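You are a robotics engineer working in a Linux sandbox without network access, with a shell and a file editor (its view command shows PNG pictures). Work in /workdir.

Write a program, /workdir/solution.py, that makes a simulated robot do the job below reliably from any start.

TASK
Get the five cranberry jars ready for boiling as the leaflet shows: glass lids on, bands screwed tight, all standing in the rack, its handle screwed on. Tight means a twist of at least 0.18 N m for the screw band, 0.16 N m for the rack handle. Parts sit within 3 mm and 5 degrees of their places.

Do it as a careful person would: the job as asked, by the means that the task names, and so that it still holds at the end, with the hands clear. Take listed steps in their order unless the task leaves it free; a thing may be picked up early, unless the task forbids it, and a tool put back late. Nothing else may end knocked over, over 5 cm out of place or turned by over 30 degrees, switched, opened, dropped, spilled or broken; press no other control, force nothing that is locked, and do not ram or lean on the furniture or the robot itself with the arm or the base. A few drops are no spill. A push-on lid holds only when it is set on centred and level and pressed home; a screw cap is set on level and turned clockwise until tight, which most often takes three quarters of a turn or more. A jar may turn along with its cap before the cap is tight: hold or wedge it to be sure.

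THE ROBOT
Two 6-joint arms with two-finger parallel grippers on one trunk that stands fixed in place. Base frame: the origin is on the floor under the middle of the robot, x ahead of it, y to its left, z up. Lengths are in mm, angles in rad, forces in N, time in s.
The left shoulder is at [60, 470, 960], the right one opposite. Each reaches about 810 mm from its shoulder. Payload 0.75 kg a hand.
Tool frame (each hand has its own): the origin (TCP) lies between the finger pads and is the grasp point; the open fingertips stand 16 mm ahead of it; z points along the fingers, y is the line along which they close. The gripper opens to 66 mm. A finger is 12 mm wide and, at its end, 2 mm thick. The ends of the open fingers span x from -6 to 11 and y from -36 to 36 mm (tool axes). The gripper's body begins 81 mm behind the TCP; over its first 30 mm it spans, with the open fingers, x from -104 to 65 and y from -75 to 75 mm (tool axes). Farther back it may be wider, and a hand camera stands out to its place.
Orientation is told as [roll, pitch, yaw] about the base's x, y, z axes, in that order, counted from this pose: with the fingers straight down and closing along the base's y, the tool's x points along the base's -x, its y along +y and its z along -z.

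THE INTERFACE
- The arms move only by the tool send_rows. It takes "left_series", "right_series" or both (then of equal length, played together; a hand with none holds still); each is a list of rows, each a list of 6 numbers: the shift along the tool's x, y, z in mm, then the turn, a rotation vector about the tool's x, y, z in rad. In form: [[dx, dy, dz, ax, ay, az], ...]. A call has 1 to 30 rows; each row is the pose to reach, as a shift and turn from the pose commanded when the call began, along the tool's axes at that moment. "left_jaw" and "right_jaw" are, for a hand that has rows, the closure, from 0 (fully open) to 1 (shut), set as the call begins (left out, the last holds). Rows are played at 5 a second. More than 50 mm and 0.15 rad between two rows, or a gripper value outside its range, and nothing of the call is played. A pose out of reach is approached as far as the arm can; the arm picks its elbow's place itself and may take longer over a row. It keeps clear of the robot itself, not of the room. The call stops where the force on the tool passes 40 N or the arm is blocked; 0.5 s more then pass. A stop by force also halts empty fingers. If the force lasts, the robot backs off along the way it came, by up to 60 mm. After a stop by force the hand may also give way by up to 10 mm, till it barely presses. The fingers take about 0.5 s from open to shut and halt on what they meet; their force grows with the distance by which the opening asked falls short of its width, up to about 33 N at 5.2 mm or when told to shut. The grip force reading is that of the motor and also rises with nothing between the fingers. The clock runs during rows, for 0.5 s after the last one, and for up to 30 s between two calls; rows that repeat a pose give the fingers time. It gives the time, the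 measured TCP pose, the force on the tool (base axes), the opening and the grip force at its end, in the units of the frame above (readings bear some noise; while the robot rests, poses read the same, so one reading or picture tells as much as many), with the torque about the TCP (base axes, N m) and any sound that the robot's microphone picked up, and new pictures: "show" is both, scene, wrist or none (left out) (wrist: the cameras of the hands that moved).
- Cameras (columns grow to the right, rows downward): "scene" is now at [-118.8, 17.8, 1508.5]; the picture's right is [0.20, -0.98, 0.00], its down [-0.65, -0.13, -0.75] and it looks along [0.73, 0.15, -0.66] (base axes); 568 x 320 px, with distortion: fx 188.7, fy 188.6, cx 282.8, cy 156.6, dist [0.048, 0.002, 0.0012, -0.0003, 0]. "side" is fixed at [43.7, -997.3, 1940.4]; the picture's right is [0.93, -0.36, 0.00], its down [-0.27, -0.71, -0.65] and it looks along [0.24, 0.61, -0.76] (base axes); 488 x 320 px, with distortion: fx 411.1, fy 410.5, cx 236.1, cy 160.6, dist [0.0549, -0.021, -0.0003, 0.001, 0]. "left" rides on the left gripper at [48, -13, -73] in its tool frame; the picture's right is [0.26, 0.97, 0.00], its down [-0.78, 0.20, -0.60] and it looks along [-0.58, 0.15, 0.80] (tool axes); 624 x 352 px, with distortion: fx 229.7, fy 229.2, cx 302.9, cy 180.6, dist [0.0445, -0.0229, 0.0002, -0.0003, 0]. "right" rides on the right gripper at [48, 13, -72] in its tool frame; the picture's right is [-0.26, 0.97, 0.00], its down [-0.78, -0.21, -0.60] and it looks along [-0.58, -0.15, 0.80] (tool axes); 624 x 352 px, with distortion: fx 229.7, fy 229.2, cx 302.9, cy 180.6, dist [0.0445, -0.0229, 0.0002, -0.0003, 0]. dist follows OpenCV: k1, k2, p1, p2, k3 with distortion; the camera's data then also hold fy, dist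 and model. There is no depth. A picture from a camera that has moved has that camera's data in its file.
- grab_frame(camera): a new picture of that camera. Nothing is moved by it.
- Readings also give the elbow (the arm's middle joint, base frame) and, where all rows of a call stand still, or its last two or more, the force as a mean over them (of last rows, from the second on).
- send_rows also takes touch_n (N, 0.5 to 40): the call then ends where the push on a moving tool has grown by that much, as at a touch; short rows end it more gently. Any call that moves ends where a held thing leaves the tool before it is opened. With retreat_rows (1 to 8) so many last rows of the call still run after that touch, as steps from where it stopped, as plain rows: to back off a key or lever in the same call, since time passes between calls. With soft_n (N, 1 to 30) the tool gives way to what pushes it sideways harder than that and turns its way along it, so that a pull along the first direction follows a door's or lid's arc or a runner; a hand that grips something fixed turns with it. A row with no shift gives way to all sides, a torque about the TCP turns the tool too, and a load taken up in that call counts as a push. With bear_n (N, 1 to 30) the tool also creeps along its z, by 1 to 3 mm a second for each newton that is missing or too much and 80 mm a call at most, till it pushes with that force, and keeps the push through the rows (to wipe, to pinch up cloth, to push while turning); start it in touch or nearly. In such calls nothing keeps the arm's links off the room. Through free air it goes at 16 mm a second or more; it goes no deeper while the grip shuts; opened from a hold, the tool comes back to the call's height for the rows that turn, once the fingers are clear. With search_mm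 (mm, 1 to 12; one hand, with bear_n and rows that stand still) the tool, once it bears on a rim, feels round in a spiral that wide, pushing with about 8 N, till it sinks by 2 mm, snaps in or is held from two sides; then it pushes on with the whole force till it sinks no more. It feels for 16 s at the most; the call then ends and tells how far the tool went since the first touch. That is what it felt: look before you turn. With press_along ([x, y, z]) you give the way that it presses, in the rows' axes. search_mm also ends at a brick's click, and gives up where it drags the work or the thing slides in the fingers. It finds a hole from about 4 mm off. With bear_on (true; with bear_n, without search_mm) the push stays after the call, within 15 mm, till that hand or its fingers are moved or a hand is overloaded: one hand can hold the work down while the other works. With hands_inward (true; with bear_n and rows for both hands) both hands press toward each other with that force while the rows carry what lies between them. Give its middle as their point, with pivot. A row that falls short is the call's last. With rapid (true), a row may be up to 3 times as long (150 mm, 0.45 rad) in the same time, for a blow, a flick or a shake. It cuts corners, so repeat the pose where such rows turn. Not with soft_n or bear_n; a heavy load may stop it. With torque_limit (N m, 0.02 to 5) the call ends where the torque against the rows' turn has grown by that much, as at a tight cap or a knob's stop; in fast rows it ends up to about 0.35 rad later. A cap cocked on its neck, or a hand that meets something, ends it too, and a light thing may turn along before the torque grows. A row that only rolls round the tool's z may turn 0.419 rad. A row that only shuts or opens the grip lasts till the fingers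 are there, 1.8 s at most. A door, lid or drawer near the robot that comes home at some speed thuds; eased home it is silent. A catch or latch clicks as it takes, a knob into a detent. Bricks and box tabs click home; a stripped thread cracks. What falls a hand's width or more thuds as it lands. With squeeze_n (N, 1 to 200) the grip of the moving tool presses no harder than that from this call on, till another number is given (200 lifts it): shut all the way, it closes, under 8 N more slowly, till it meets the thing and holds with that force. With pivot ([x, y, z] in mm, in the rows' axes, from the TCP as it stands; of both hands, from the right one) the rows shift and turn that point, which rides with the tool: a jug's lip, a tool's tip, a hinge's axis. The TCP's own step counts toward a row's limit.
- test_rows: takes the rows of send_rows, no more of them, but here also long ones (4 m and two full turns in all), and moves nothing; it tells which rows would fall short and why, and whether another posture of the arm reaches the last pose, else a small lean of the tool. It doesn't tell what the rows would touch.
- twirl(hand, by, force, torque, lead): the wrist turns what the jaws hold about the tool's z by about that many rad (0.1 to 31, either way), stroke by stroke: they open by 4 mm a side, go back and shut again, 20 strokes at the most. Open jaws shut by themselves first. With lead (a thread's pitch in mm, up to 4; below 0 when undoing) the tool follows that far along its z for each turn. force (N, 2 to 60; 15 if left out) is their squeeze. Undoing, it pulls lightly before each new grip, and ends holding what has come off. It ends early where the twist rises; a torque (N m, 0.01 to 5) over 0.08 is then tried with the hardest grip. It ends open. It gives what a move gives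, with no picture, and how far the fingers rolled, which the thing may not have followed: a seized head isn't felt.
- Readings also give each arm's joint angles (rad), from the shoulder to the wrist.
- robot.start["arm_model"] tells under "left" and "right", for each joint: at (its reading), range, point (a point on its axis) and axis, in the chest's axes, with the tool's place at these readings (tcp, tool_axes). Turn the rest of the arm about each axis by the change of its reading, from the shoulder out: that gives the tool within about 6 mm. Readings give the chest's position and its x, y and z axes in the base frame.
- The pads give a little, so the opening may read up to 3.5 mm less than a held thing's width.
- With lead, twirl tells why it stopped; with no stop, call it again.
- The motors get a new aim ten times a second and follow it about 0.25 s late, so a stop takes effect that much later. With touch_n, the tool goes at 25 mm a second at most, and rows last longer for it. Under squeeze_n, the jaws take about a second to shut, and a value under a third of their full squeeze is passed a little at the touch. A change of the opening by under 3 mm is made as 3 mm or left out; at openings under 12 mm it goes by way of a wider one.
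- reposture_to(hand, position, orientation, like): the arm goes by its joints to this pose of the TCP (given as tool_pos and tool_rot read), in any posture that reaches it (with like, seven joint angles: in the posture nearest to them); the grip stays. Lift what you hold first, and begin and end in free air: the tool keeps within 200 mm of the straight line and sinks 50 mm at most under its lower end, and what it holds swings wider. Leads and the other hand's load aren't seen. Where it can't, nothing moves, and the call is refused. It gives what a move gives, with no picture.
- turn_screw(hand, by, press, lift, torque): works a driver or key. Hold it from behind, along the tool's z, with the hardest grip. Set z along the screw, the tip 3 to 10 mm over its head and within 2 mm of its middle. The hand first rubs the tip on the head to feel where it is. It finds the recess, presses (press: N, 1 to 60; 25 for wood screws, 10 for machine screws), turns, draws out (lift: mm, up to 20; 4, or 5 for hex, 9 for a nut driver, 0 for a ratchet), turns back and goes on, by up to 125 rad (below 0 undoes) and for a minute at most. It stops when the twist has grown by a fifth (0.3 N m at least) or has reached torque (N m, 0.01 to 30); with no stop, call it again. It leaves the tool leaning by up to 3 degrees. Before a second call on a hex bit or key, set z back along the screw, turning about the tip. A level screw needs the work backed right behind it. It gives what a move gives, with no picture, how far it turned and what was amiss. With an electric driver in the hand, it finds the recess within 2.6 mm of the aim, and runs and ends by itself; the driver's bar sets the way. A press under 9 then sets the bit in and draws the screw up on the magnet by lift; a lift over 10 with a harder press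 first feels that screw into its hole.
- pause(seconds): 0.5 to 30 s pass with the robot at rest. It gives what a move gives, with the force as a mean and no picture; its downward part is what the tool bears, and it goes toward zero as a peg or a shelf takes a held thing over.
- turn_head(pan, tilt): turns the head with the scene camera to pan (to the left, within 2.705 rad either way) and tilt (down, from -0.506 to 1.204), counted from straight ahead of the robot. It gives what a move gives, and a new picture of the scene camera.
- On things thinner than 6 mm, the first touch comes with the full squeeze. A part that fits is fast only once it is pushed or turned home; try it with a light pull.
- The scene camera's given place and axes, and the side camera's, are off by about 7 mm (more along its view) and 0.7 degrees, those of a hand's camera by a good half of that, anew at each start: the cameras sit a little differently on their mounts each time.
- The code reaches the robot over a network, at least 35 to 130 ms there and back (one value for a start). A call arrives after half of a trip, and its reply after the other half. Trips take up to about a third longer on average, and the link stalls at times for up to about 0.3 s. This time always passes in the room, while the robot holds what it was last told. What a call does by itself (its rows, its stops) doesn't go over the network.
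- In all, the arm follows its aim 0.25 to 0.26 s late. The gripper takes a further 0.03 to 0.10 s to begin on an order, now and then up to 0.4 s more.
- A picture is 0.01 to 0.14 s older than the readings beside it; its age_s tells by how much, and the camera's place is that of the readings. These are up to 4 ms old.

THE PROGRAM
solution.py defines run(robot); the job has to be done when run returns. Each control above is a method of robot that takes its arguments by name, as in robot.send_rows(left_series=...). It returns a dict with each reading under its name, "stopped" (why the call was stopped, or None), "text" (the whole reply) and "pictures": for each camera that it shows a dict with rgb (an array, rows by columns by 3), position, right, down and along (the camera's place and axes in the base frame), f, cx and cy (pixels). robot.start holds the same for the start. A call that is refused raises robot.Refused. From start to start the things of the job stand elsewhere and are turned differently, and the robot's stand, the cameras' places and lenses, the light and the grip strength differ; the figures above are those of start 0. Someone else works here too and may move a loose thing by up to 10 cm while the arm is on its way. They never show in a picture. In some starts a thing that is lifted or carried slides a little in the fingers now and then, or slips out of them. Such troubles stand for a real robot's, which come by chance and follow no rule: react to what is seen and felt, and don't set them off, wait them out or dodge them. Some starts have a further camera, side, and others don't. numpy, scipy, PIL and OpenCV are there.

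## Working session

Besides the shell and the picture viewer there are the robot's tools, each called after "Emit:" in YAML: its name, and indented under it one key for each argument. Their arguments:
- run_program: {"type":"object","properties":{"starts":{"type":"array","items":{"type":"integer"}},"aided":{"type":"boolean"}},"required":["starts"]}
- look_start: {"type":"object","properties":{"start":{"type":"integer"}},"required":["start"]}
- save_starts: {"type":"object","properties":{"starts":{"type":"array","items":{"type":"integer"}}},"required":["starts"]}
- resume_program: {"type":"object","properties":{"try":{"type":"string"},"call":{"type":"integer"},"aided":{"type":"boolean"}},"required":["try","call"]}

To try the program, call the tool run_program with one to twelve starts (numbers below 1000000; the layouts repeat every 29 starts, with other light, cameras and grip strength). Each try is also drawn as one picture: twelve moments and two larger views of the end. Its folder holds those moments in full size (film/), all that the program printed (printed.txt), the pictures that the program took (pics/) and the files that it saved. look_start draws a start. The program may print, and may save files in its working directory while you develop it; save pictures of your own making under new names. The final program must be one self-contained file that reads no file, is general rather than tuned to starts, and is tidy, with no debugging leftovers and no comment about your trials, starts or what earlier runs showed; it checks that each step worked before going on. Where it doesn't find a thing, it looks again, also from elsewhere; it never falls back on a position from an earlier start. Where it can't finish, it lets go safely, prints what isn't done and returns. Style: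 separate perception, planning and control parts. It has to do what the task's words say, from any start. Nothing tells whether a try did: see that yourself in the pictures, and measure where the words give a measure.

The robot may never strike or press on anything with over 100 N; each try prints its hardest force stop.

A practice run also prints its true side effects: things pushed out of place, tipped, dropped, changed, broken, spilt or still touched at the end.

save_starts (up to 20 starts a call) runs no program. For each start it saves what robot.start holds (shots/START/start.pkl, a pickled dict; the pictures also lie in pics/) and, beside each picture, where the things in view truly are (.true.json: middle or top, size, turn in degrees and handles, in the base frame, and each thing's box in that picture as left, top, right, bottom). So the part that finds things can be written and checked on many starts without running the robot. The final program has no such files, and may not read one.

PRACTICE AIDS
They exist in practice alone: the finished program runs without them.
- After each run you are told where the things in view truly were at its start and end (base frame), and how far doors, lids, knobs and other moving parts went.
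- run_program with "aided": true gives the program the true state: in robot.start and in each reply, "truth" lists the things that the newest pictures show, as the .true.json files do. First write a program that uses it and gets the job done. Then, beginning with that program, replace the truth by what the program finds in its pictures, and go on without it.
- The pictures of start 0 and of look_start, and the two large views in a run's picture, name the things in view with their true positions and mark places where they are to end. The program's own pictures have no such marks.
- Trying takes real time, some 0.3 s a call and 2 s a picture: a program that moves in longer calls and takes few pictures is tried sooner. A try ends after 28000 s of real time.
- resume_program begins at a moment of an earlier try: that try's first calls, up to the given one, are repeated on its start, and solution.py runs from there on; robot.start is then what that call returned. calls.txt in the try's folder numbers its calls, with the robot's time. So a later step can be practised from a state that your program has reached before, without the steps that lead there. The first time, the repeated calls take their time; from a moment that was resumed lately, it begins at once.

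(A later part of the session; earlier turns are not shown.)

```bash
cd /workdir && cat dev/e7.py
```

```text
np.set_printoptions(suppress=True,precision=2)
TIP=np.array([3.8,0,15.2]); E6=np.eye(6)[5]
def run(robot):
    k=Link(robot)
    try: job(k)
    finally: k.save()
def near(tr,n,p): return min(named(tr,n),key=lambda t:np.linalg.norm(np.array(t['centre'][:2])-np.array(p)[:2]))
def azim(h,p): return np.arctan2(*(np.array(p)-SH[h])[1::-1])
def drag(k,L,rack):
    g=np.r_[rack[:2],745+9]; R=L.aim(g+[0,0,60]); p=g-R@TIP
    L.move(p+110*UP,R,jaw=.3); L.move(p+30*UP,R,step=20,show='wrist'); L.sink(g,TIP,step=8); L.grip(1,n=3)
    g=L.at(TIP)
    for tgt in ([305,rack[1],g[2]],[305,0,g[2]]):
        R=L.aim(np.array(tgt)); L.move(np.array(tgt)-R@TIP,R,tag='drag',step=14,ang=.04)
    L.grip(.3,n=2); p,R=L.pose(); L.move(p+100*UP,R,step=20,jaw=0,show='wrist')
    return named(k.last['truth'],'rack')[0]
def transfer(k,A,t,dest,gz,err,drop):
    name=t['name'].split()[-1]; c=np.array(t['centre']); z0=t['foot_top_z'][0]; hh=c[2]-z0; g=np.r_[c[:2],z0+gz]
    far=max(np.linalg.norm((x-SH[A.h])[:2]) for x in (g,dest)); a=azim(A.h,g); R=A.aim(SH[A.h]*[1,1,0]+[far*np.cos(a),far*np.sin(a),915 if name=='jar' else 880],reach=590); p=g-R@TIP; hi=max(p[2]+90,915 if name=='jar' else 880)
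    q=A.pose()[0]; A.move(np.r_[p[:2],hi],R,jaw=0); A.move(p+40*UP,R,step=20,show='wrist'); A.move(p,R,step=8); A.grip(1,n=3)
    p,R=A.pose(); foot=R.T@(np.r_[c[:2],z0]-p); A.move(np.r_[p[:2],hi],R,step=20)
    R=rv([0,0,azim(A.h,dest)-azim(A.h,c)])@R
    A.move(np.r_[(dest-R@foot)[:2],hi],R); up=28 if name=='jar' else 20; A.move(dest+up*UP-R@foot,R,step=15,hold=1,show='wrist')
    t=near(k.last['truth'],name,dest); d=np.array(t['centre'])-A.at(foot); foot=foot+A.pose()[1].T@(d*[1,1,0]); k.note('  d',d,t['tilt'])
    dest=dest+err; A.sink(dest+(up-6)*UP,foot); A.fine(dest,foot,n=2,tol=.8); k.note('  miss',A.at(foot)-dest+err)
    A.sink(dest-drop*UP,foot,step=3,hold=1,show='wrist'); k.note('  ERR',err,'foot',A.at(foot)-dest+err,[brief(t) for t in k.last['truth'] if np.linalg.norm(np.array(t['centre'][:2])-dest[:2])<20 or 'rack' in t['name']])
    A.grip(0,n=3); p,R=A.pose(); A.move(p+50*UP,R,step=15,show='wrist'); k.note('  END',[brief(t) for t in k.last['truth'] if np.linalg.norm(np.array(t['centre'][:2])-dest[:2])<30 or 'rack' in t['name']])
    A.move(np.r_[p[:2],hi],R); return k.last['truth']
def tolerance(k,L,Rr,tr,tang):
    rk=drag(k,L,np.array(named(tr,'rack')[0]['centre'])); t2=[rk]
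    def wells(rk): return [np.r_[np.array(rk['centre'][:2])+71.5*np.array([np.cos(a),np.sin(a)]),749] for a in np.radians(rk['yaw']+90+72*np.arange(5))]
    order=sorted(range(5),key=lambda i:np.linalg.norm(wells(rk)[i]-SH['right']))[:3]
    def err(h,p,e): a=azim(h,p)+tang; return e*np.array([np.cos(a),np.sin(a),0])
    J=[]
    for i,t,e in zip(order,sorted(named(tr,'jar'),key=lambda t:t['centre'][0]),(2.5,4,5.5)):
        w=wells(named(t2,'rack')[0])[i]; t2=transfer(k,L,t,w,44,err('left',w,e),5)
    L.move([300,450,1000],down(0)); t2=k.truth(); J=[np.array(near(t2,'jar',wells(named(t2,'rack')[0])[i])['centre']) for i in order]
    for j,t,e in zip(J,sorted(named(tr,'lid'),key=lambda t:t['centre'][0]),(2,3.5,5)): t2=transfer(k,Rr,t,np.r_[j[:2],j[2]+28],7.5,err('right',j,e),4)
    for j,t,e in zip(J,[t for t in named(tr,'band') if t['centre'][1]<0],(2,3.5,5)): t2=transfer(k,Rr,t,np.r_[j[:2],j[2]+28],6,err('right',j,-e),5)
    Rr.move([250,-560,1050],down(0)); k.truth()
def handle(k,A,rk,foot):
    S=np.r_[rk['centre'][:2],767.]; az=azim(A.h,S); R=down(az+2.85)
    A.move([300,-SG[A.h]*170,930],down(az)); A.move([300,-SG[A.h]*170,930],R,q6=-SG[A.h]*2.85,show='wrist')
    A.move(np.r_[(S-R@foot)[:2],950],R); A.move(S+25*UP-R@foot,R,step=15,hold=1,show='wrist')
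    u=np.array([np.cos(az),np.sin(az),0]); v=np.cross(UP,u); E=E6*SG[A.h]
    for e in [(0,0)]+[(r*np.cos(a),r*np.sin(a)) for r,n in((2.5,6),(5,10)) for a in np.arange(n)*6.283/n]:
        T=S+e[0]*u+e[1]*v; A.move(T+14*UP-R@foot,R); A.sink(T+5*UP,foot); A.fine(T,foot,n=2,tol=.8); a=A.at(foot)-S; k.truth('probe',A.h)
        r=A.sink(T-9*UP,foot,step=1.5,touch_n=3); b=A.at(foot)-S; k.note('  PROBE',np.array(e),'from',np.array([a@u,a@v,a[2]]),'to',np.array([b@u,b@v,b[2]]))
        if b[2]<-4: break
    else: return
    k.truth('in',A.h)
    for stroke in range(4):
        if stroke: A.grip(1,n=3)
        d=A.load(-8*UP); A.nudge([d*(i+1)/2 for i in range(2)],'press')
        for i in range(7):
            r=A.nudge([E*.2*(j+1) for j in range(4)],'roll',torque_limit=.25)
            if r['stopped']: break
        k.note(named(k.truth('stroke',A.h),'rack'))
        A.nudge([(A.lag-sag(A.read()))*(i+1)/2 for i in range(2)],'unload'); A.grip(.1,n=2,show='wrist')
        if r['stopped'] or stroke==3: break
        for i in range(2): A.nudge([-E*.4*(j+1) for j in range(7)],'back')
        A.fine(S,n=2)
    p,R=A.pose(); A.move(p+60*UP,R,step=15,show='both')
def job(k):
    k.call('head','turn_head',pan=.1,tilt=.9); rack=named(k.last['truth'] if named(k.last['truth'],'rack') else k.log[0][2]['truth'],'rack')[0]['centre']
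    st={572:1,495:2,508:22}.get(int(rack[0]),3); k.note('start',st)
    L=Arm(k,'left',OFFS[st][0]); Rr=Arm(k,'right',OFFS[st][1])
    Rr.move([250,-560,1050],down(0),step=45,ang=.13); L.move([250,560,1050],down(0),step=45,ang=.13); tr=k.truth()
    if st in(3,22): return tolerance(k,L,Rr,tr,0 if st==3 else np.pi/2)
    rk=drag(k,L,np.array(rack))
    if st==2:
        g=np.array([623,411,751+106.]); R=down(azim('left',g)); p=g-R@TIP
        L.move([450,380,980],R,jaw=0); L.move([570,415,950],R,show='wrist'); L.move(p+45*UP,R,show='wrist'); L.move(p,R,step=8); L.fine(g,TIP,n=2); L.grip(1,n=3,show='wrist')
        p,R=L.pose(); foot=R.T@(np.array([623,411,751.])-p)+[0,-3,0]; L.move(p+25*UP,R,step=8); L.move([560,411,955],R,step=15,show='wrist'); handle(k,L,rk,foot)
    else:
        ax=np.array([-.09,1,0]); ax/=np.linalg.norm(ax); knob=np.array([599,425,768.]); g=knob+62*ax-9*UP
        R=np.c_[ax,np.cross(-UP,ax),-UP]; p=g-R@TIP
        L.move([450,380,980],down(0)); L.move(p+130*UP,R,jaw=.55,show='wrist'); L.move(p+50*UP,R,show='wrist'); L.move(p,R,step=8); L.fine(g,TIP,n=2); L.grip(1,n=3,show='wrist')
        p,R=L.pose(); kn=R.T@(knob-p); k.note('knob in hand',kn); L.move(p+130*UP,R,step=15,show='wrist')
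        L.move([400,250,950],down(-np.pi/2)); K=np.array([330,-30,960.]); RL=down(-np.pi/2,np.pi/4); RR=down(np.pi/2,np.pi/4)
        L.move(K-RL@kn,RL,hold=1,show='both'); K=L.at(kn); a=L.pose()[1][:,0]; k.note('axis',a,RR[:,2])
        G=np.array([2.5,0,9.]); Rr.move(K-RR@G-110*RR[:,2],RR,jaw=0,show='wrist'); Rr.move(K-RR@G-40*RR[:,2],RR,step=15,show='wrist'); Rr.move(K-RR@G,RR,step=8); Rr.fine(K,G,n=1)
        Rr.grip(1,n=3,show='both'); k.truth('ho','left'); p,R=Rr.pose(); foot=R.T@(K+119*a-p); k.note('foot',foot)
        L.grip(.3,n=2); p,R=L.pose(); L.move(p-70*R[:,2],R,step=15); L.move([300,450,1000],down(0)); handle(k,Rr,rk,foot)
```

Emit:
run_program:
  starts: [1,2,3,22]
  aided: true

```text
start 1: the program ran to its end; ended at 168 s after 101 calls; force stops 0; side effects: none; picture: runs/013_start1/film.png
truly, at the start (base frame, mm): preserving rack middle [572.0, 94.0, 756.0], turned -94.0 degrees; cranberry jar middle [623.0, 375.0, 785.0], turned -90.0 degrees; glass sealing lid middle [623.0, -89.0, 757.0], turned -90.0 degrees; cranberry jar middle [623.0, 289.0, 785.0], turned -90.0 degrees; glass sealing lid middle [646.0, -251.0, 757.0], turned 96.0 degrees; cranberry jar middle [535.0, 461.0, 785.0], turned -90.0 degrees; glass sealing lid middle [552.0, -249.0, 757.0], turned -126.0 degrees; cranberry jar middle [535.0, 375.0, 785.0], turned -90.0 degrees; glass sealing lid middle [535.0, -89.0, 757.0], turned -90.0 degrees; cranberry jar middle [535.0, 289.0, 785.0], turned -90.0 degrees; glass sealing lid middle [637.0, -173.0, 757.0], turned -180.0 degrees; screw band middle [447.0, 375.0, 761.0], turned -90.0 degrees; screw band middle [455.0, 282.0, 761.0], turned -138.0 degrees; screw band middle [447.0, -89.0,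 761.0], turned -90.0 degrees; screw band middle [447.0, -175.0, 761.0], turned -90.0 degrees; screw band middle [447.0, -261.0, 761.0], turned -90.0 degrees
truly, at the end (base frame, mm): preserving rack middle [303.0, 1.0, 756.0], turned -107.0 degrees; cranberry jar middle [623.0, 375.0, 785.0], turned -90.0 degrees; glass sealing lid middle [623.0, -89.0, 757.0], turned -90.0 degrees; cranberry jar middle [623.0, 289.0, 785.0], turned -90.0 degrees; glass sealing lid middle [646.0, -251.0, 757.0], turned 96.0 degrees; cranberry jar middle [533.0, 461.0, 785.0], turned -91.0 degrees; glass sealing lid middle [552.0, -249.0, 757.0], turned -126.0 degrees; cranberry jar middle [535.0, 375.0, 785.0], turned -90.0 degrees; glass sealing lid middle [535.0, -89.0, 757.0], turned -90.0 degrees; cranberry jar middle [535.0, 289.0, 785.0], turned -90.0 degrees; glass sealing lid middle [637.0, -173.0, 757.0], turned -180.0 degrees; screw band middle [447.0, 375.0, 761.0], turned -90.0 degrees; screw band middle [455.0, 282.0, 761.0], turned -138.0 degrees; screw band middle [447.0, -89.0, 761.0], turned -90.0 degrees; screw band middle [447.0, -175.0, 761.0], turned -90.0 degrees; screw band middle [447.0, -261.0, 761.0], turned -90.0 degrees

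start 2: the program ran to its end; ended at 140 s after 89 calls; force stops 0; side effects: none; picture: runs/013_start2/film.png
truly, at the start (base frame, mm): preserving rack middle [495.0, 70.0, 756.0], turned -89.0 degrees; cranberry jar middle [623.0, 325.0, 785.0], turned -90.0 degrees; glass sealing lid middle [623.0, -139.0, 757.0], turned -90.0 degrees; cranberry jar middle [623.0, 239.0, 785.0], turned -90.0 degrees; glass sealing lid middle [551.0, -325.0, 757.0], turned -93.0 degrees; cranberry jar middle [535.0, 411.0, 785.0], turned -90.0 degrees; glass sealing lid middle [646.0, -297.0, 757.0], turned -47.0 degrees; cranberry jar middle [535.0, 325.0, 785.0], turned -90.0 degrees; glass sealing lid middle [535.0, -139.0, 757.0], turned -90.0 degrees; cranberry jar middle [535.0, 239.0, 785.0], turned -90.0 degrees; glass sealing lid middle [553.0, -251.0, 757.0], turned 42.0 degrees; screw band middle [433.0, 381.0, 761.0], turned -163.0 degrees; screw band middle [447.0, 239.0, 761.0], turned -90.0 degrees; screw band middle [447.0, -139.0, 761.0], turned -90.0 degrees; screw band middle [447.0, -225.0, 761.0], turned -90.0 degrees; screw band middle [447.0, -311.0, 761.0], turned -90.0 degrees
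truly, at the end (base frame, mm): preserving rack middle [302.0, 2.0, 756.0], turned -108.0 degrees; cranberry jar middle [623.0, 325.0, 785.0], turned -90.0 degrees; glass sealing lid middle [623.0, -139.0, 757.0], turned -90.0 degrees; cranberry jar middle [623.0, 239.0, 785.0], turned -90.0 degrees; glass sealing lid middle [551.0, -325.0, 757.0], turned -93.0 degrees; cranberry jar middle [535.0, 411.0, 785.0], turned -90.0 degrees; glass sealing lid middle [646.0, -297.0, 757.0], turned -47.0 degrees; cranberry jar middle [535.0, 325.0, 785.0], turned -90.0 degrees; glass sealing lid middle [535.0, -139.0, 757.0], turned -90.0 degrees; cranberry jar middle [535.0, 239.0, 785.0], turned -90.0 degrees; glass sealing lid middle [553.0, -251.0, 757.0], turned 42.0 degrees; screw band middle [433.0, 381.0, 761.0], turned -163.0 degrees; screw band middle [447.0, 239.0, 761.0], turned -90.0 degrees; screw band middle [447.0, -139.0, 761.0], turned -90.0 degrees; screw band middle [447.0, -225.0, 761.0], turned -90.0 degrees; screw band middle [447.0, -311.0, 761.0], turned -90.0 degrees

start 3: the program ran to its end; ended at 241 s after 136 calls; force stops 0; side effects: none; picture: runs/013_start3/film.png
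truly, at the start (base frame, mm): preserving rack middle [564.0, 114.0, 756.0], turned -89.0 degrees; cranberry jar middle [623.0, 375.0, 785.0], turned -90.0 degrees; glass sealing lid middle [623.0, -89.0, 757.0], turned -90.0 degrees; cranberry jar middle [624.0, 302.0, 785.0], turned -177.0 degrees; glass sealing lid middle [646.0, -163.0, 757.0], turned 32.0 degrees; cranberry jar middle [458.0, 423.0, 785.0], turned 169.0 degrees; glass sealing lid middle [604.0, -269.0, 757.0], turned 81.0 degrees; cranberry jar middle [535.0, 375.0, 785.0], turned -90.0 degrees; glass sealing lid middle [535.0, -89.0, 757.0], turned -90.0 degrees; cranberry jar middle [535.0, 289.0, 785.0], turned -90.0 degrees; glass sealing lid middle [528.0, -225.0, 757.0], turned 72.0 degrees; screw band middle [281.0, 377.0, 755.0], turned -80.0 degrees; screw band middle [447.0, 289.0, 761.0], turned -90.0 degrees; screw band middle [447.0, -89.0, 761.0], turned -90.0 degrees; screw band middle [447.0, -175.0, 761.0], turned -90.0 degrees; screw band middle [447.0, -261.0, 761.0], turned -90.0 degrees
truly, at the end (base frame, mm): preserving rack middle [297.0, 1.0, 756.0], turned -106.0 degrees; cranberry jar middle [623.0, 375.0, 785.0], turned -90.0 degrees; glass sealing lid middle [622.0, -88.0, 757.0], turned -90.0 degrees; cranberry jar middle [624.0, 302.0, 785.0], turned -177.0 degrees; glass sealing lid middle [646.0, -162.0, 757.0], turned 32.0 degrees; cranberry jar middle [299.0, -60.0, 786.0], turned 122.0 degrees; glass sealing lid middle [364.0, -17.0, 817.0], turned 114.0 degrees; cranberry jar middle [229.0, -24.0, 783.0], turned -151.0 degrees; glass sealing lid middle [230.0, -25.0, 817.0], turned -63.0 degrees; cranberry jar middle [365.0, -18.0, 783.0], turned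 -135.0 degrees; glass sealing lid middle [331.0, -111.0, 758.0], turned 134.0 degrees; screw band middle [281.0, 377.0, 755.0], turned -80.0 degrees; screw band middle [447.0, 289.0, 761.0], turned -90.0 degrees; screw band middle [299.0, -52.0, 819.0], turned -75.0 degrees; screw band middle [229.0, -24.0, 821.0], turned -65.0 degrees; screw band middle [363.0, -13.0, 822.0], turned -63.0 degrees

start 22: the program ran to its end; ended at 240 s after 135 calls; force stops 0; side effects: none; picture: runs/013_start22/film.png
truly, at the start (base frame, mm): preserving rack middle [508.0, -6.0, 756.0], turned 5.0 degrees; cranberry jar middle [612.0, 267.0, 785.0], turned -84.0 degrees; glass sealing lid middle [601.0, -203.0, 757.0], turned 102.0 degrees; cranberry jar middle [623.0, 189.0, 785.0], turned -90.0 degrees; glass sealing lid middle [623.0, -275.0, 757.0], turned -90.0 degrees; cranberry jar middle [535.0, 361.0, 785.0], turned -90.0 degrees; glass sealing lid middle [600.0, -353.0, 757.0], turned 92.0 degrees; cranberry jar middle [535.0, 275.0, 785.0], turned -90.0 degrees; glass sealing lid middle [535.0, -189.0, 757.0], turned -90.0 degrees; cranberry jar middle [535.0, 189.0, 785.0], turned -90.0 degrees; glass sealing lid middle [535.0, -275.0, 757.0], turned -90.0 degrees; screw band middle [330.0, 283.0, 755.0], turned 92.0 degrees; screw band middle [447.0, 189.0, 761.0], turned -90.0 degrees; screw band middle [435.0, -197.0, 761.0], turned -14.0 degrees; screw band middle [447.0, -275.0, 761.0], turned -90.0 degrees; screw band middle [469.0, -354.0, 761.0], turned -88.0 degrees
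truly, at the end (base frame, mm): preserving rack middle [304.0, -4.0, 756.0], turned -17.0 degrees; cranberry jar middle [612.0, 267.0, 785.0], turned -84.0 degrees; glass sealing lid middle [601.0, -203.0, 757.0], turned 102.0 degrees; cranberry jar middle [623.0, 189.0, 785.0], turned -90.0 degrees; glass sealing lid middle [623.0, -275.0, 757.0], turned -90.0 degrees; cranberry jar middle [249.0, -46.0, 783.0], turned -146.0 degrees; glass sealing lid middle [247.0, 36.0, 817.0], turned 146.0 degrees; cranberry jar middle [328.0, -70.0, 783.0], turned -132.0 degrees; glass sealing lid middle [247.0, -46.0, 817.0], turned -55.0 degrees; cranberry jar middle [247.0, 36.0, 783.0], turned -124.0 degrees; glass sealing lid middle [329.0, -70.0, 817.0], turned -60.0 degrees; screw band middle [330.0, 283.0, 755.0], turned 92.0 degrees; screw band middle [447.0, 189.0, 761.0], turned -90.0 degrees; screw band middle [291.0, -56.0, 790.0], turned -142.0 degrees; screw band middle [331.0, -71.0, 823.0], turned -60.0 degrees; screw band middle [247.0, 36.0, 821.0], turned -33.0 degrees
```

```bash
cd /workdir; for s in 3 22; do echo == $s; grep -E "ERR|END|  d |miss" runs/013_start$s/trace.txt | cut -c1-330; done; for s in 1 2; do echo == $s; grep -E "PROBE|roll|press|unload|lag|back|rack" runs/013_start$s/trace.txt | cut -c1-220; done
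```

```text
== 3
  d [ 0.27  3.01 34.66] 1
  miss [ 1.49 -4.07 17.85]
  ERR [ 1.01 -2.29  0.  ] foot [ 4.47 -9.65 15.28] [('rack', [297.0, 1.0, 756.0], -106.0, 0), ('jar', [303.0, -78.0, 799.0], 110.0, 3)]
  END [('rack', [297.0, 1.0, 756.0], -106.0, 0), ('jar', [298.0, -53.0, 790.0], 118.0, 49)]
  d [-0.74  3.88 34.32] 1
  miss [ 1.32 -3.34 19.55]
  ERR [ 1.3  -3.78  0.  ] foot [  4.2 -10.1  14.7] [('rack', [297.0, 1.0, 756.0], -106.0, 0), ('jar', [234.0, -31.0, 798.0], -150.0, 3)]
  END [('rack', [297.0, 1.0, 756.0], -106.0, 0), ('jar', [230.0, -24.0, 783.0], -149.0, 0)]
  d [-1.15  1.85 34.09] 0
  miss [ 3.3  -4.97 19.45]
  ERR [ 2.92 -4.66  0.  ] foot [  4.43 -10.17  15.59] [('rack', [297.0, 1.0, 756.0], -106.0, 0), ('jar', [370.0, -27.0, 799.0], -127.0, 3)]
  END [('rack', [297.0, 1.0, 756.0], -106.0, 0), ('jar', [362.0, -14.0, 789.0], -129.0, 19)]
  d [-0.62  1.7   6.52] 0
  miss [ 1.1   2.57 12.05]
  ERR [1.   1.73 0.  ] foot [2.02 4.21 3.52] [('rack', [297.0, 1.0, 756.0], -106.0, 0), ('jar', [299.0, -61.0, 786.0], 127.0, 71), ('lid', [302.0, -51.0, 826.0], 103.0, 0)]
  END [('rack', [297.0, 1.0, 756.0], -106.0, 0), ('jar', [298.0, -60.0, 786.0], 121.0, 67)]
  d [0.56 2.87 7.47] 0
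  miss [ 1.76  2.71 13.18]
  ERR [1.25 3.27 0.  ] foot [2.45 4.39 4.17] [('rack', [297.0, 1.0, 756.0], -106.0, 0), ('jar', [231.0, -23.0, 784.0], -150.0, 2), ('lid', [233.0, -20.0, 822.0], -60.0, 0)]
  END [('rack', [297.0, 1.0, 756.0], -106.0, 0), ('jar', [230.0, -24.0, 783.0], -150.0, 0), ('lid', [229.0, -24.0, 817.0], -58.0, 0)]
  d [2.74 0.44 6.72] 1
  miss [ 3.47  3.96 12.12]
  ERR [2.76 4.17 0.  ] foot [9.83 7.07 9.48] [('rack', [297.0, 1.0, 756.0], -106.0, 0), ('lid', [372.0, -8.0, 833.0], 117.0, 7), ('jar', [364.0, -13.0, 789.0], -133.0, 17)]
  END [('rack', [297.0, 1.0, 756.0], -106.0, 0), ('lid', [370.0, -19.0, 821.0], 117.0, 19), ('jar', [364.0, -18.0, 783.0], -135.0, 0)]
  d [-0.4   1.9  10.37] 0
  miss [-1.53 -2.22 12.06]
  ERR [-1.   -1.73 -0.  ] foot [-1.2   0.02 -2.82] [('rack', [297.0, 1.0, 756.0], -106.0, 0), ('jar', [298.0, -60.0, 786.0], 121.0, 67), ('band', [299.0, -54.0, 824.0], -75.0, 1)]
  END [('rack', [297.0, 1.0, 756.0], -106.0, 0), ('jar', [298.0, -60.0, 786.0], 121.0, 67), ('band', [299.0, -52.0, 819.0], -75.0, 5)]
  d [-0.3   1.03  9.72] 1
  miss [-1.14 -3.68 13.22]
  ERR [-1.25 -3.27 -0.  ] foot [-0.61 -1.37  0.52] [('rack', [297.0, 1.0, 756.0], -106.0, 0), ('jar', [230.0, -24.0, 783.0], -151.0, 1), ('lid', [230.0, -26.0, 818.0], -63.0, 1), ('band', [230.0, -24.0, 821.0], -64.0, 1)]
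  END [('rack', [297.0, 1.0, 756.0], -106.0, 0), ('jar', [229.0, -24.0, 783.0], -151.0, 0), ('lid', [230.0, -25.0, 817.0], -63.0, 0), ('band', [229.0, -24.0, 821.0], -65.0, 0)]
  d [-0.1  -0.74  9.28] 0
  miss [-2.79 -3.88 11.28]
  ERR [-2.76 -4.17 -0.  ] foot [ 0.58 -0.61  7.68] [('rack', [297.0, 1.0, 756.0], -106.0, 0), ('lid', [366.0, -18.0, 818.0], 114.0, 1), ('jar', [365.0, -18.0, 783.0], -135.0, 1), ('band', [363.0, -15.0, 834.0], -62.0, 1)]
  END [('rack', [297.0, 1.0, 756.0], -106.0, 0), ('lid', [364.0, -17.0, 817.0], 114.0, 0), ('jar', [365.0, -18.0, 783.0], -135.0, 0), ('band', [363.0, -13.0, 822.0], -63.0, 24)]
== 22
  d [-0.7  -0.18 36.17] 0
  miss [ 2.18  0.25 22.96]
  ERR [2.35 0.85 0.  ] foot [ 2.19  0.72 -1.81] [('rack', [304.0, -4.0, 756.0], -17.0, 0), ('jar', [249.0, -47.0, 783.0], -147.0, 1)]
  END [('rack', [304.0, -4.0, 756.0], -17.0, 0), ('jar', [249.0, -47.0, 783.0], -147.0, 0)]
  d [-0.68 -0.99 35.68] 0
  miss [ 2.84  2.01 21.86]
  ERR [3.59 1.77 0.  ] foot [ 1.07  1.23 -1.66] [('rack', [304.0, -4.0, 756.0], -17.0, 0), ('jar', [328.0, -71.0, 783.0], -132.0, 1)]
  END [('rack', [304.0, -4.0, 756.0], -17.0, 0), ('jar', [328.0, -70.0, 783.0], -132.0, 0)]
  d [-1.59  0.8  34.68] 1
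  miss [ 5.08  2.37 20.84]
  ERR [5.06 2.17 0.  ] foot [ 8.18 -3.53 14.17] [('rack', [304.0, -4.0, 756.0], -17.0, 0), ('jar', [253.0, 33.0, 798.0], -126.0, 3)]
  END [('rack', [304.0, -4.0, 756.0], -17.0, 0), ('jar', [247.0, 35.0, 783.0], -123.0, 0)]
  d [ 1.79 -2.58  7.22] 0
  miss [-1.47  2.38 11.12]
  ERR [-1.83  0.82  0.  ] foot [-1.08  0.95  0.08] [('rack', [304.0, -4.0, 756.0], -17.0, 0), ('jar', [249.0, -47.0, 783.0], -147.0, 0), ('lid', [248.0, -46.0, 818.0], -55.0, 1)]
  END [('rack', [304.0, -4.0, 756.0], -17.0, 0), ('jar', [249.0, -47.0, 783.0], -147.0, 0), ('lid', [248.0, -47.0, 817.0], -56.0, 0)]
  d [ 0.65 -2.18  7.2 ] 1
  miss [-2.45  2.39 10.29]
  ERR [-2.91  1.95  0.  ] foot [-2.32  4.17  4.9 ] [('rack', [304.0, -4.0, 756.0], -17.0, 0), ('jar', [328.0, -70.0, 783.0], -132.0, 1), ('lid', [326.0, -66.0, 823.0], -58.0, 1)]
  END [('rack', [304.0, -4.0, 756.0], -17.0, 0), ('jar', [328.0, -70.0, 783.0], -132.0, 0), ('lid', [326.0, -67.0, 820.0], -57.0, 13)]
  d [ 1.31 -3.36  7.97] 1
  miss [-4.22  3.65 11.  ]
  ERR [-4.69  1.74  0.  ] foot [-3.39  3.18  4.52] [('rack', [304.0, -4.0, 756.0], -17.0, 0), ('lid', [243.0, 39.0, 823.0], 149.0, 2), ('jar', [247.0, 36.0, 783.0], -123.0, 0)]
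  END [('rack', [304.0, -4.0, 756.0], -17.0, 0), ('lid', [244.0, 37.0, 820.0], 148.0, 12), ('jar', [247.0, 36.0, 783.0], -123.0, 0)]
  d [-0.66 -1.46 10.06] 0
  miss [ 2.2   0.11 12.96]
  ERR [ 1.83 -0.82 -0.  ] foot [3.33 2.97 9.92] [('rack', [304.0, -4.0, 756.0], -17.0, 0), ('jar', [249.0, -46.0, 783.0], -146.0, 0), ('lid', [247.0, -47.0, 818.0], -55.0, 1), ('band', [252.0, -45.0, 832.0], 18.0, 3)]
  END [('rack', [304.0, -4.0, 756.0], -17.0, 0), ('jar', [249.0, -46.0, 783.0], -146.0, 0), ('lid', [247.0, -46.0, 817.0], -55.0, 0)]
  d [-0.08 -2.17 10.06] 0
  miss [ 2.78 -2.35 13.06]
  ERR [ 2.91 -1.95 -0.  ] foot [ 3.54 -0.36  3.58] [('rack', [304.0, -4.0, 756.0], -17.0, 0), ('jar', [328.0, -70.0, 783.0], -132.0, 0), ('lid', [329.0, -70.0, 818.0], -60.0, 0), ('band', [331.0, -70.0, 826.0], -60.0, 2)]
  END [('rack', [304.0, -4.0, 756.0], -17.0, 0), ('jar', [328.0, -70.0, 783.0], -132.0, 0), ('lid', [329.0, -70.0, 817.0], -60.0, 0), ('band', [331.0, -71.0, 823.0], -60.0, 8)]
  d [-1.62 -1.83 10.41] 0
  miss [ 4.41 -2.42 13.13]
  ERR [ 4.69 -1.74 -0.  ] foot [-0.68  2.4   2.41] [('rack', [304.0, -4.0, 756.0], -17.0, 0), ('lid', [244.0, 38.0, 820.0], 146.0, 11), ('jar', [247.0, 36.0, 783.0], -124.0, 0), ('band', [246.0, 37.0, 824.0], -33.0, 2)]
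  END [('rack', [304.0, -4.0, 756.0], -17.0, 0), ('lid', [247.0, 36.0, 817.0], 146.0, 0), ('jar', [247.0, 36.0, 783.0], -124.0, 0), ('band', [247.0, 36.0, 821.0], -33.0, 0)]
== 1
  PROBE [0 0] from [-1.16  0.44  2.13] to [ 2.36  1.02 -7.8 ]
46 press r t100.4 (217) p [301.7   6.7 885.5] rpy [ 0.01 -0.01 -2.34] F [-1.1, -3.3, 4.0] T [0.4, 0.08, 0.06] w 31.7 32.6 
      lag [-1.  2. -6.  2. 16.  4.] q6 -2.824
47 roll r t101.8 (221) p [301.4   8.3 885.6] rpy [ 0.   -0.   -3.13] F [-0.2, -2.1, 3.3] T [0.46, -0.11, 0.1] w 31.7 32.7 
      lag [ 1.  2. -6.  3.  9. -7.] q6 -2.035
48 roll r t103.2 (224) p [301.6   8.9 885.4] rpy [0.   0.   2.35] F [3.3, 4.7, 4.4] T [0.12, 0.05, 0.08] w 31.7 32.3 
      lag [ 1.  4. -9.  3.  9. -7.] q6 -1.235
49 roll r t104.5 (227) p [303.8   7.3 885.2] rpy [0.   0.01 1.55] F [3.9, 1.7, 4.3] T [0.23, 0.18, 0.1] w 31.7 32.4 
      lag [ -3.   7. -13.   1.  16.  -4.] q6 -0.432
50 roll r t105.9 (230) p [305.3   6.4 884.8] rpy [-0.    0.01  0.74] F [2.0, 2.2, 5.5] T [0.44, 0.25, 0.09] w 31.7 32.4 
      lag [ -7.   6. -10.   3.  13.  -4.] q6 0.367
51 roll r t107.2 (234) p [306.    4.7 884.7] rpy [-0.01  0.   -0.06] F [5.0, 5.4, 8.3] T [0.14, 0.14, 0.07] w 32.0 32.7 
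      lag [-9.  3. -5.  0. 13. -3.] q6 1.168
52 roll r t108.6 (237) p [305.2   3.4 884.6] rpy [-0.01 -0.01 -0.85] F [0.6, -1.5, 5.2] T [0.26, 0.02, 0.08] w 32.0 32.7 
      lag [-8.  3. -4. -2. 20. -6.] q6 1.966
53 roll r t109.9 (240) p [303.7   3.2 884.4] rpy [-0.01 -0.02 -1.65] F [0.5, -1.4, 7.5] T [0.07, 0.28, 0.06] w 32.0 32.7 
      lag [ -7.   2.  -1.   4.  21. -12.] q6 2.760
[{'name': 'preserving rack', 'centre': [305.0, 3.0, 756.0], 'size': [208.0, 208.0, 22.0], 'yaw': -107.0, 'tilt': 0, 'foot_top_z': [745.0, 767.0]}]
55 unload r t111.0 (244) p [302.6   0.5 884.5] rpy [-0.01 -0.03 -1.66] F [-1.2, -3.2, -0.5] T [0.12, -0.22, 0.04] w 32.0 32.9 
      lag [ 0. 26.  8. -2. 15.  7.] q6 2.767
57 back r t114.0 (250) p [302.6   1.  886.6] rpy [-0.    0.04  1.13] F [0.9, 1.1, 0.1] T [-0.05, 0.07, -0.04] w 59.8 0.0 
      lag [ 1. 25.  8. -1. 12. 19.] q6 -0.022
58 back r t116.0 (253) p [303.1   2.  886.8] rpy [ 0.01 -0.03 -2.35] F [2.6, 3.7, 0.3] T [0.01, 0.03, -0.04] w 59.8 0.0 
      lag [ 1. 25.  7. -1.  7. 17.] q6 -2.823
62 press r t120.2 (261) p [304.6   4.2 886.7] rpy [ 0.   -0.02 -2.34] F [-1.5, -2.7, 4.4] T [0.08, -0.08, -0.05] w 31.5 32.3 
      lag [ 1.  8. -2.  1.  4.  5.] q6 -2.834
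63 roll r t121.6 (264) p [305.6   2.6 886.7] rpy [ 0.02 -0.01 -3.14] F [-0.1, -2.6, 7.9] T [0.38, 0.08, 0.05] w 31.5 33.3 
      lag [-2.  7.  0. -0.  6. -2.] q6 -2.042
64 roll r t122.9 (267) p [304.8   1.1 886.5] rpy [0.02 0.01 2.35] F [-0.1, -3.6, 9.4] T [0.26, -0.14, 0.09] w 31.5 33.0 
      lag [ -2.   3.   8.  -0.   6. -10.] q6 -1.249
65 roll r t124.3 (271) p [303.    0.3 886.2] rpy [0.02 0.03 1.55] F [-4.4, -8.5, 5.6] T [0.01, 0.2, 0.08] w 31.5 32.9 
      lag [ -1.   5.   6.   3.  16. -10.] q6 -0.450
66 roll r t125.6 (275) p [301.3   1.2 885.8] rpy [-0.    0.03  0.76] F [-0.5, 0.2, 10.3] T [-0.14, 0.27, 0.11] w 31.5 32.6 
      lag [ 2.  3. 11.  4. 10. -8.] q6 0.353
67 roll r t127.0 (279) p [300.6   2.8 885.3] rpy [-0.02  0.02 -0.04] F [-2.8, -5.6, 3.4] T [0.37, 0.03, 0.06] w 31.5 32.6 
      lag [  4.   3.  12.   7.   3. -13.] q6 1.148
68 roll r t128.3 (284) p [301.3   4.5 885.2] rpy [-0.02  0.   -0.85] F [-0.1, -2.2, 1.7] T [0.11, 0.01, 0.07] w 31.5 33.1 
      lag [ 4.  7.  5.  7.  2. -4.] q6 1.956
69 roll r t129.7 (289) p [303.    5.3 884.8] rpy [-0.01 -0.01 -1.64] F [1.5, 0.8, 4.2] T [0.06, 0.04, 0.1] w 31.5 32.7 
      lag [  4.   9.   3.   1.  -4. -10.] q6 2.750
[{'name': 'preserving rack', 'centre': [304.0, 1.0, 756.0], 'size': [208.0, 208.0, 22.0], 'yaw': -106.0, 'tilt': 0, 'foot_top_z': [745.0, 767.0]}]
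71 unload r t130.7 (293) p [303.1   5.3 884.8] rpy [-0.01 -0.01 -1.65] F [2.5, 3.2, 0.2] T [0.02, 0.1, -0.02] w 31.5 32.8 
      lag [-0. 26.  8. -0.  1.  9.] q6 2.759
73 back r t133.8 (299) p [301.6   5.3 883.8] rpy [0.01 0.01 1.14] F [2.1, 2.8, -1.1] T [0.07, 0.01, -0.03] w 59.6 0.0 
      lag [-0. 24. 15.  6. -5. 18.] q6 -0.031
74 back r t135.8 (303) p [302.    5.  884.1] rpy [-0.   -0.02 -2.34] F [1.4, 1.2, -0.5] T [-0.03, 0.06, -0.05] w 59.6 0.0 
      lag [ 1. 25. 13.  1. -1. 17.] q6 -2.832
78 press r t140.0 (310) p [303.8   5.4 885. ] rpy [ 0.   -0.01 -2.32] F [-0.4, -1.0, 2.5] T [0.23, -0.05, -0.09] w 31.7 33.0 
      lag [ 2.  8.  1.  2. -1.  3.] q6 -2.847
79 roll r t141.3 (314) p [304.9   3.7 884.8] rpy [ 0.01 -0.01 -3.11] F [1.9, 1.0, 5.6] T [0.37, 0.05, 0.07] w 31.7 32.4 
      lag [ -1.   8.   3.   2.   1. -11.] q6 -2.061
80 roll r t142.7 (319) p [304.1   1.9 884.5] rpy [0.02 0.01 2.37] F [1.4, 2.4, 9.9] T [-0.16, 0.2, 0.11] w 31.7 32.8 
      lag [-0.  4. 11. -0.  3. -8.] q6 -1.258
81 roll r t144.0 (324) p [302.3   1.  884.6] rpy [0.01 0.02 1.57] F [-3.0, -6.5, 3.7] T [0.06, 0.26, 0.09] w 31.7 33.2 
      lag [ 1.  2. 13.  3.  8. -8.] q6 -0.457
82 roll r t145.4 (327) p [300.3   1.7 883.9] rpy [-0.01  0.03  0.77] F [-2.7, -6.0, 3.6] T [0.2, 0.38, 0.09] w 31.7 32.7 
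      lag [ 4.  4. 13.  4.  9. -5.] q6 0.345
83 roll r t146.7 (332) p [299.2   3.8 883.8] rpy [-0.02  0.01 -0.03] F [-2.9, -5.2, 1.7] T [0.31, 0.03, 0.09] w 31.7 33.1 
      lag [ 7.  4. 12.  6.  3. -8.] q6 1.142
84 roll r t148.1 (336) p [300.    5.2 883.8] rpy [-0.01 -0.01 -0.83] F [0.1, -1.0, 2.1] T [-0.19, 0.27, 0.08] w 31.7 32.4 
      lag [ 8.  6.  8.  4. -1. -5.] q6 1.946
85 roll r t149.4 (340) p [302.5   4.8 883.3] rpy [-0.   -0.01 -1.62] F [-0.2, -0.5, 0.5] T [0.01, 0.29, 0.1] w 31.7 33.2 
      lag [  4.   9.   6.   2.  -2. -12.] q6 2.738
[{'name': 'preserving rack', 'centre': [303.0, 0.0, 756.0], 'size': [208.0, 208.0, 22.0], 'yaw': -107.0, 'tilt': 0, 'foot_top_z': [745.0, 767.0]}]
87 unload r t150.5 (344) p [302.6   4.9 883.3] rpy [-0.   -0.01 -1.63] F [4.9, 5.8, 0.6] T [-0.05, 0.25, 0.01] w 31.7 32.5 
      lag [-0. 27.  7. -0.  2.  6.] q6 2.744
89 back r t153.6 (350) p [300.6   4.6 882.9] rpy [-0.    0.02  1.17] F [2.5, 4.2, -0.4] T [-0.08, 0.03, -0.02] w 59.8 0.1 
      lag [ 0. 27.  8. -1.  3. 15.] q6 -0.047
90 back r t155.5 (352) p [300.2   4.6 883. ] rpy [ 0.01 -0.02 -2.32] F [0.5, 2.1, -0.1] T [-0.09, 0.01, -0.03] w 59.8 0.1 
      lag [ 0. 26.  9.  1.  4. 15.] q6 -2.847
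94 press r t159.7 (359) p [304.3   4.6 883.6] rpy [ 0.01 -0.   -2.31] F [0.7, -1.0, 4.2] T [0.02, -0.15, -0.04] w 31.5 33.2 
      lag [ 1.  8.  1. -0.  0.  7.] q6 -2.858
95 roll r t161.1 (363) p [305.6   2.6 883.3] rpy [ 0.02  0.01 -3.1 ] F [2.6, 2.2, 9.1] T [-0.18, 0.17, 0.1] w 31.5 32.6 
      lag [-3.  6.  5. -0.  1.  0.] q6 -2.065
96 roll r t162.4 (367) p [304.8   0.3 883.2] rpy [0.02 0.02 2.38] F [-1.5, -4.9, 8.6] T [-0.11, 0.1, 0.12] w 31.5 32.5 
      lag [-3.  5.  8. -1. 11. -4.] q6 -1.269
97 roll r t164.0 (371) p [303.6  -2.1 883.3] rpy [0.01 0.04 1.77] F [1.5, 3.0, 4.2] T [0.03, -0.08, -0.23] w 30.6 28.9 STOP stopped in row 4 (right hand): the torque grew by the amount asked; the commanded pose is now th
      lag [-1.  4.  9. -5. 23.  0.] q6 -0.653
[{'name': 'preserving rack', 'centre': [303.0, 2.0, 756.0], 'size': [208.0, 208.0, 22.0], 'yaw': -108.0, 'tilt': 0, 'foot_top_z': [745.0, 767.0]}]
99 unload r t165.0 (375) p [303.3  -3.  883.3] rpy [0.01 0.04 1.78] F [2.9, 5.7, -6.2] T [0.17, -0.26, -0.01] w 30.4 28.8 
      lag [ 0. 25.  9. -2.  4. -5.] q6 -0.658
== 2
  PROBE [0 0] from [-2.02  0.2   2.42] to [ 1.53  3.67 -9.09]
34 press l t67.1 (108) p [303.8   2.  876.3] rpy [ 0.   -0.01  1.77] F [2.3, -1.2, 4.8] T [-0.01, -0.17, 0.07] w 32.6 24.5 
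      lag [-4. -3. -0.  1.  6.  2.] q6 2.957
35 roll l t68.5 (111) p [304.    2.  876.2] rpy [ 0.01 -0.01  0.97] F [0.5, -0.7, 3.5] T [-0.31, -0.43, 0.1] w 32.6 24.9 
      lag [-4. -4.  1.  1.  5.  6.] q6 2.161
36 roll l t70.0 (114) p [304.    2.  876.1] rpy [0.01 0.   0.18] F [-0.7, 1.0, 2.9] T [-0.26, -0.23, 0.09] w 32.6 25.1 
      lag [-4. -3. -0.  1.  5. 10.] q6 1.366
37 roll l t71.4 (117) p [303.6   2.1 875.9] rpy [ 0.01  0.01 -0.63] F [0.7, -3.6, 4.6] T [0.03, -0.12, 0.09] w 32.6 25.2 
      lag [-3. -3.  2.  0.  5. 10.] q6 0.565
38 roll l t72.9 (120) p [303.6   1.9 875.8] rpy [ 0.    0.01 -1.43] F [2.8, -5.6, 8.2] T [0.17, -0.37, 0.07] w 32.6 25.3 
      lag [-2. -0. -4. -2. 10.  7.] q6 -0.238
39 roll l t74.3 (122) p [303.4   1.9 875.4] rpy [-0.01  0.01 -2.23] F [-1.3, -0.2, 4.6] T [-0.35, -0.39, 0.06] w 32.6 25.1 
      lag [-2.  1. -4. -2. 10. 12.] q6 -1.033
40 roll l t75.8 (125) p [303.1   2.1 875.3] rpy [-0.02 -0.   -3.03] F [-0.2, 0.3, 2.0] T [-0.51, -0.2, 0.09] w 32.6 24.6 
      lag [-2.  1. -4. -0. 12.  6.] q6 -1.839
41 roll l t77.2 (128) p [303.2   2.3 875.1] rpy [-0.01 -0.01  2.46] F [1.5, -2.6, 5.6] T [0.16, -0.3, 0.1] w 32.6 24.8 
      lag [-2.  2. -5. -1. 13. 10.] q6 -2.635
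[{'name': 'preserving rack', 'centre': [302.0, 1.0, 756.0], 'size': [208.0, 208.0, 22.0], 'yaw': -107.0, 'tilt': 0, 'foot_top_z': [745.0, 767.0]}]
43 unload l t78.4 (132) p [302.1   4.1 875.4] rpy [-0.01 -0.02  2.45] F [0.9, -2.0, -5.5] T [-0.35, 0.06, 0.04] w 32.6 25.2 
      lag [-0. 25.  9.  1. 11. -2.] q6 -2.638
45 back l t81.7 (137) p [301.6   5.1 876. ] rpy [ 0.01  0.04 -1.04] F [0.9, -1.6, -1.2] T [-0.01, 0.02, -0.06] w 59.5 0.0 
      lag [  0.  26.   6.   1.   9. -11.] q6 0.153
46 back l t83.8 (140) p [301.4   4.4 876.9] rpy [ 0.01 -0.03  1.76] F [2.0, -4.5, 0.3] T [0.04, 0.02, -0.06] w 59.5 0.1 
      lag [  0.  24.   6.   3.   7. -10.] q6 2.954
50 press l t88.4 (147) p [303.2   0.5 877.1] rpy [ 0.   -0.01  1.77] F [1.3, -3.4, 7.7] T [0.15, 0.2, -0.03] w 32.6 24.9 
      lag [-1.  8. -4. -1.  3. -4.] q6 2.960
51 roll l t89.8 (149) p [300.4   0.9 876.7] rpy [ 0.01 -0.01  0.98] F [-4.3, 3.5, 5.1] T [-0.15, -0.36, 0.13] w 32.6 24.9 
      lag [ 4.  7. -2. -2.  8. 13.] q6 2.177
52 roll l t91.3 (153) p [299.4   2.3 876.3] rpy [0.02 0.01 0.18] F [-4.1, 5.6, 7.8] T [-0.25, -0.1, 0.13] w 32.6 24.9 
      lag [ 4.  8. -1.  0. 15.  8.] q6 1.372
53 roll l t92.7 (156) p [300.8   4.5 876.3] rpy [ 0.02  0.03 -0.62] F [-2.4, 3.6, 8.0] T [0.36, -0.09, 0.17] w 32.6 24.9 
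      lag [ 1.  7. -0. -4. 21.  9.] q6 0.574
54 roll l t94.2 (158) p [303.1   4.9 875.9] rpy [-0.    0.03 -1.42] F [-1.1, 2.0, 8.0] T [0.27, -0.24, 0.12] w 32.6 24.3 
      lag [-2.  8. -0. -7. 16. 12.] q6 -0.224
55 roll l t95.6 (161) p [305.6   4.4 875.3] rpy [-0.01  0.01 -2.21] F [0.3, 0.7, 5.3] T [0.15, -0.05, 0.08] w 32.6 24.4 
      lag [-5.  6.  5. -9.  2. 14.] q6 -1.022
56 roll l t97.0 (166) p [306.6   2.6 875.6] rpy [-0.01  0.   -3.01] F [-0.4, -0.6, 0.9] T [0.27, -0.04, 0.1] w 32.6 25.1 
      lag [-6.  8.  0. -7. -3.  8.] q6 -1.828
57 roll l t98.5 (169) p [304.7   0.6 875.4] rpy [-0.01 -0.01  2.46] F [0.8, -2.5, 2.0] T [0.34, -0.2, 0.1] w 32.6 24.7 
      lag [-2. 12. -7. -5.  1.  7.] q6 -2.629
[{'name': 'preserving rack', 'centre': [301.0, 2.0, 756.0], 'size': [208.0, 208.0, 22.0], 'yaw': -107.0, 'tilt': 0, 'foot_top_z': [745.0, 767.0]}]
59 unload l t99.7 (173) p [304.6   0.5 875.4] rpy [-0.01 -0.01  2.46] F [-1.5, 1.1, 0.2] T [-0.02, -0.06, -0.09] w 32.6 25.0 
      lag [ 0. 26.  8. -0.  1. -6.] q6 -2.634
61 back l t103.0 (179) p [305.5  -0.1 876.7] rpy [ 0.    0.01 -1.04] F [-0.8, 1.4, -1.2] T [-0.02, 0.03, -0.04] w 59.5 0.0 
      lag [ -0.  26.   6.   2.  -3. -19.] q6 0.154
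62 back l t105.2 (181) p [305.7  -0.4 878.3] rpy [-0.   -0.01  1.77] F [-0.6, 1.5, -0.1] T [0.02, 0.0, -0.05] w 59.5 0.2 
      lag [ -1.  26.   1.   2.   2. -14.] q6 2.960
66 press l t109.8 (190) p [302.6   1.6 878.8] rpy [ 0.01 -0.02  1.78] F [1.5, -1.4, 10.3] T [0.16, 0.3, 0.03] w 32.6 24.9 
      lag [-0.  8. -7. -1. -3. -6.] q6 2.967
67 roll l t111.2 (194) p [301.9   1.6 878.6] rpy [ 0.02 -0.01  0.99] F [-3.9, 5.3, 4.4] T [-0.3, -0.32, 0.1] w 32.6 25.2 
      lag [ 1.  7. -5. -2. -4.  7.] q6 2.180
68 roll l t112.7 (199) p [301.2   2.2 878.6] rpy [0.02 0.01 0.2 ] F [1.6, -3.3, 10.1] T [0.38, 0.05, 0.13] w 32.6 25.1 
      lag [ 1.  7. -4. -1. -1. 13.] q6 1.386
69 roll l t114.1 (204) p [301.5   3.  878.2] rpy [ 0.01  0.02 -0.61] F [-2.5, 4.3, 5.1] T [0.22, -0.22, 0.1] w 32.6 25.0 
      lag [ 1.  7. -2. -4. -1.  5.] q6 0.578
70 roll l t115.5 (208) p [302.4   3.3 878.1] rpy [-0.01  0.02 -1.41] F [-2.6, 3.7, 4.4] T [0.09, -0.28, 0.12] w 32.6 25.4 
      lag [ 1.  8. -5. -7.  1. 10.] q6 -0.218
71 roll l t117.0 (212) p [302.7   3.  877.8] rpy [-0.02  0.01 -2.21] F [1.0, -0.4, 5.8] T [0.04, -0.11, 0.09] w 32.6 24.7 
      lag [ 1.  9. -5. -8. -1.  9.] q6 -1.018
72 roll l t118.4 (216) p [303.    2.7 877.6] rpy [-0.02 -0.01 -3.01] F [-1.1, 3.1, 3.3] T [0.3, -0.08, 0.09] w 32.6 25.1 
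      lag [-0.  9. -4. -5. -3.  8.] q6 -1.819
73 roll l t119.9 (220) p [303.2   2.2 877.1] rpy [-0.   -0.02  2.48] F [0.1, -2.5, 6.1] T [0.31, -0.1, 0.09] w 32.6 24.8 
      lag [ -1.   8.  -1.  -3. -10.   6.] q6 -2.621
[{'name': 'preserving rack', 'centre': [301.0, 1.0, 756.0], 'size': [208.0, 208.0, 22.0], 'yaw': -107.0, 'tilt': 0, 'foot_top_z': [745.0, 767.0]}]
75 unload l t121.0 (224) p [303.1   2.1 877.1] rpy [-0.   -0.02  2.47] F [-1.8, -0.4, -0.1] T [0.23, -0.1, 0.08] w 32.6 25.1 
      lag [ 0. 26.  8. -0.  1. -2.] q6 -2.623
77 back l t124.3 (230) p [304.    0.8 877.7] rpy [-0.    0.01 -1.03] F [-0.1, 1.4, -0.8] T [-0.07, 0.02, -0.04] w 59.5 0.1 
      lag [  1.  25.   9.  -3.   0. -18.] q6 0.160
78 back l t126.4 (233) p [305.2   0.3 878.7] rpy [ 0.   -0.01  1.77] F [0.8, -1.2, 0.1] T [0.09, 0.05, -0.08] w 59.5 0.1 
      lag [ -1.  24.   7.  -3.  -1. -20.] q6 2.959
82 press l t131.2 (242) p [302.4   0.2 879. ] rpy [ 0.01 -0.01  1.78] F [0.9, -2.7, 5.7] T [0.02, 0.27, -0.07] w 32.5 24.9 
      lag [-0. 10. -9. -2. -1. -7.] q6 2.971
83 roll l t132.7 (246) p [300.8   0.5 878.9] rpy [ 0.02 -0.    1.  ] F [-1.4, 0.1, 6.5] T [-0.21, -0.29, 0.08] w 32.5 25.1 
      lag [ 2.  9. -6. -0.  1. 13.] q6 2.191
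84 roll l t134.1 (250) p [299.7   1.9 878.6] rpy [0.02 0.01 0.19] F [-1.1, -1.4, 8.3] T [0.16, -0.09, 0.11] w 32.5 25.2 
      lag [ 2.  7. -2.  0.  5.  4.] q6 1.382
85 roll l t135.8 (255) p [298.6   4.1 878.7] rpy [ 0.01  0.03 -0.46] F [-0.1, 0.5, 0.3] T [-0.13, 0.02, -0.22] w 31.8 23.6 STOP stopped in row 4 (left hand): the torque grew by the amount asked; the commanded pose is now
      lag [ 1.  6.  1.  3. 14.  0.] q6 0.734
[{'name': 'preserving rack', 'centre': [302.0, 1.0, 756.0], 'size': [208.0, 208.0, 22.0], 'yaw': -108.0, 'tilt': 0, 'foot_top_z': [745.0, 767.0]}]
87 unload l t137.0 (259) p [297.6   5.5 878.7] rpy [ 0.02  0.04 -0.45] F [-0.6, -0.8, -6.5] T [-0.3, 0.04, 0.04] w 31.8 23.0 
      lag [-0. 26.  8.  1.  9.  7.] q6 0.741
```

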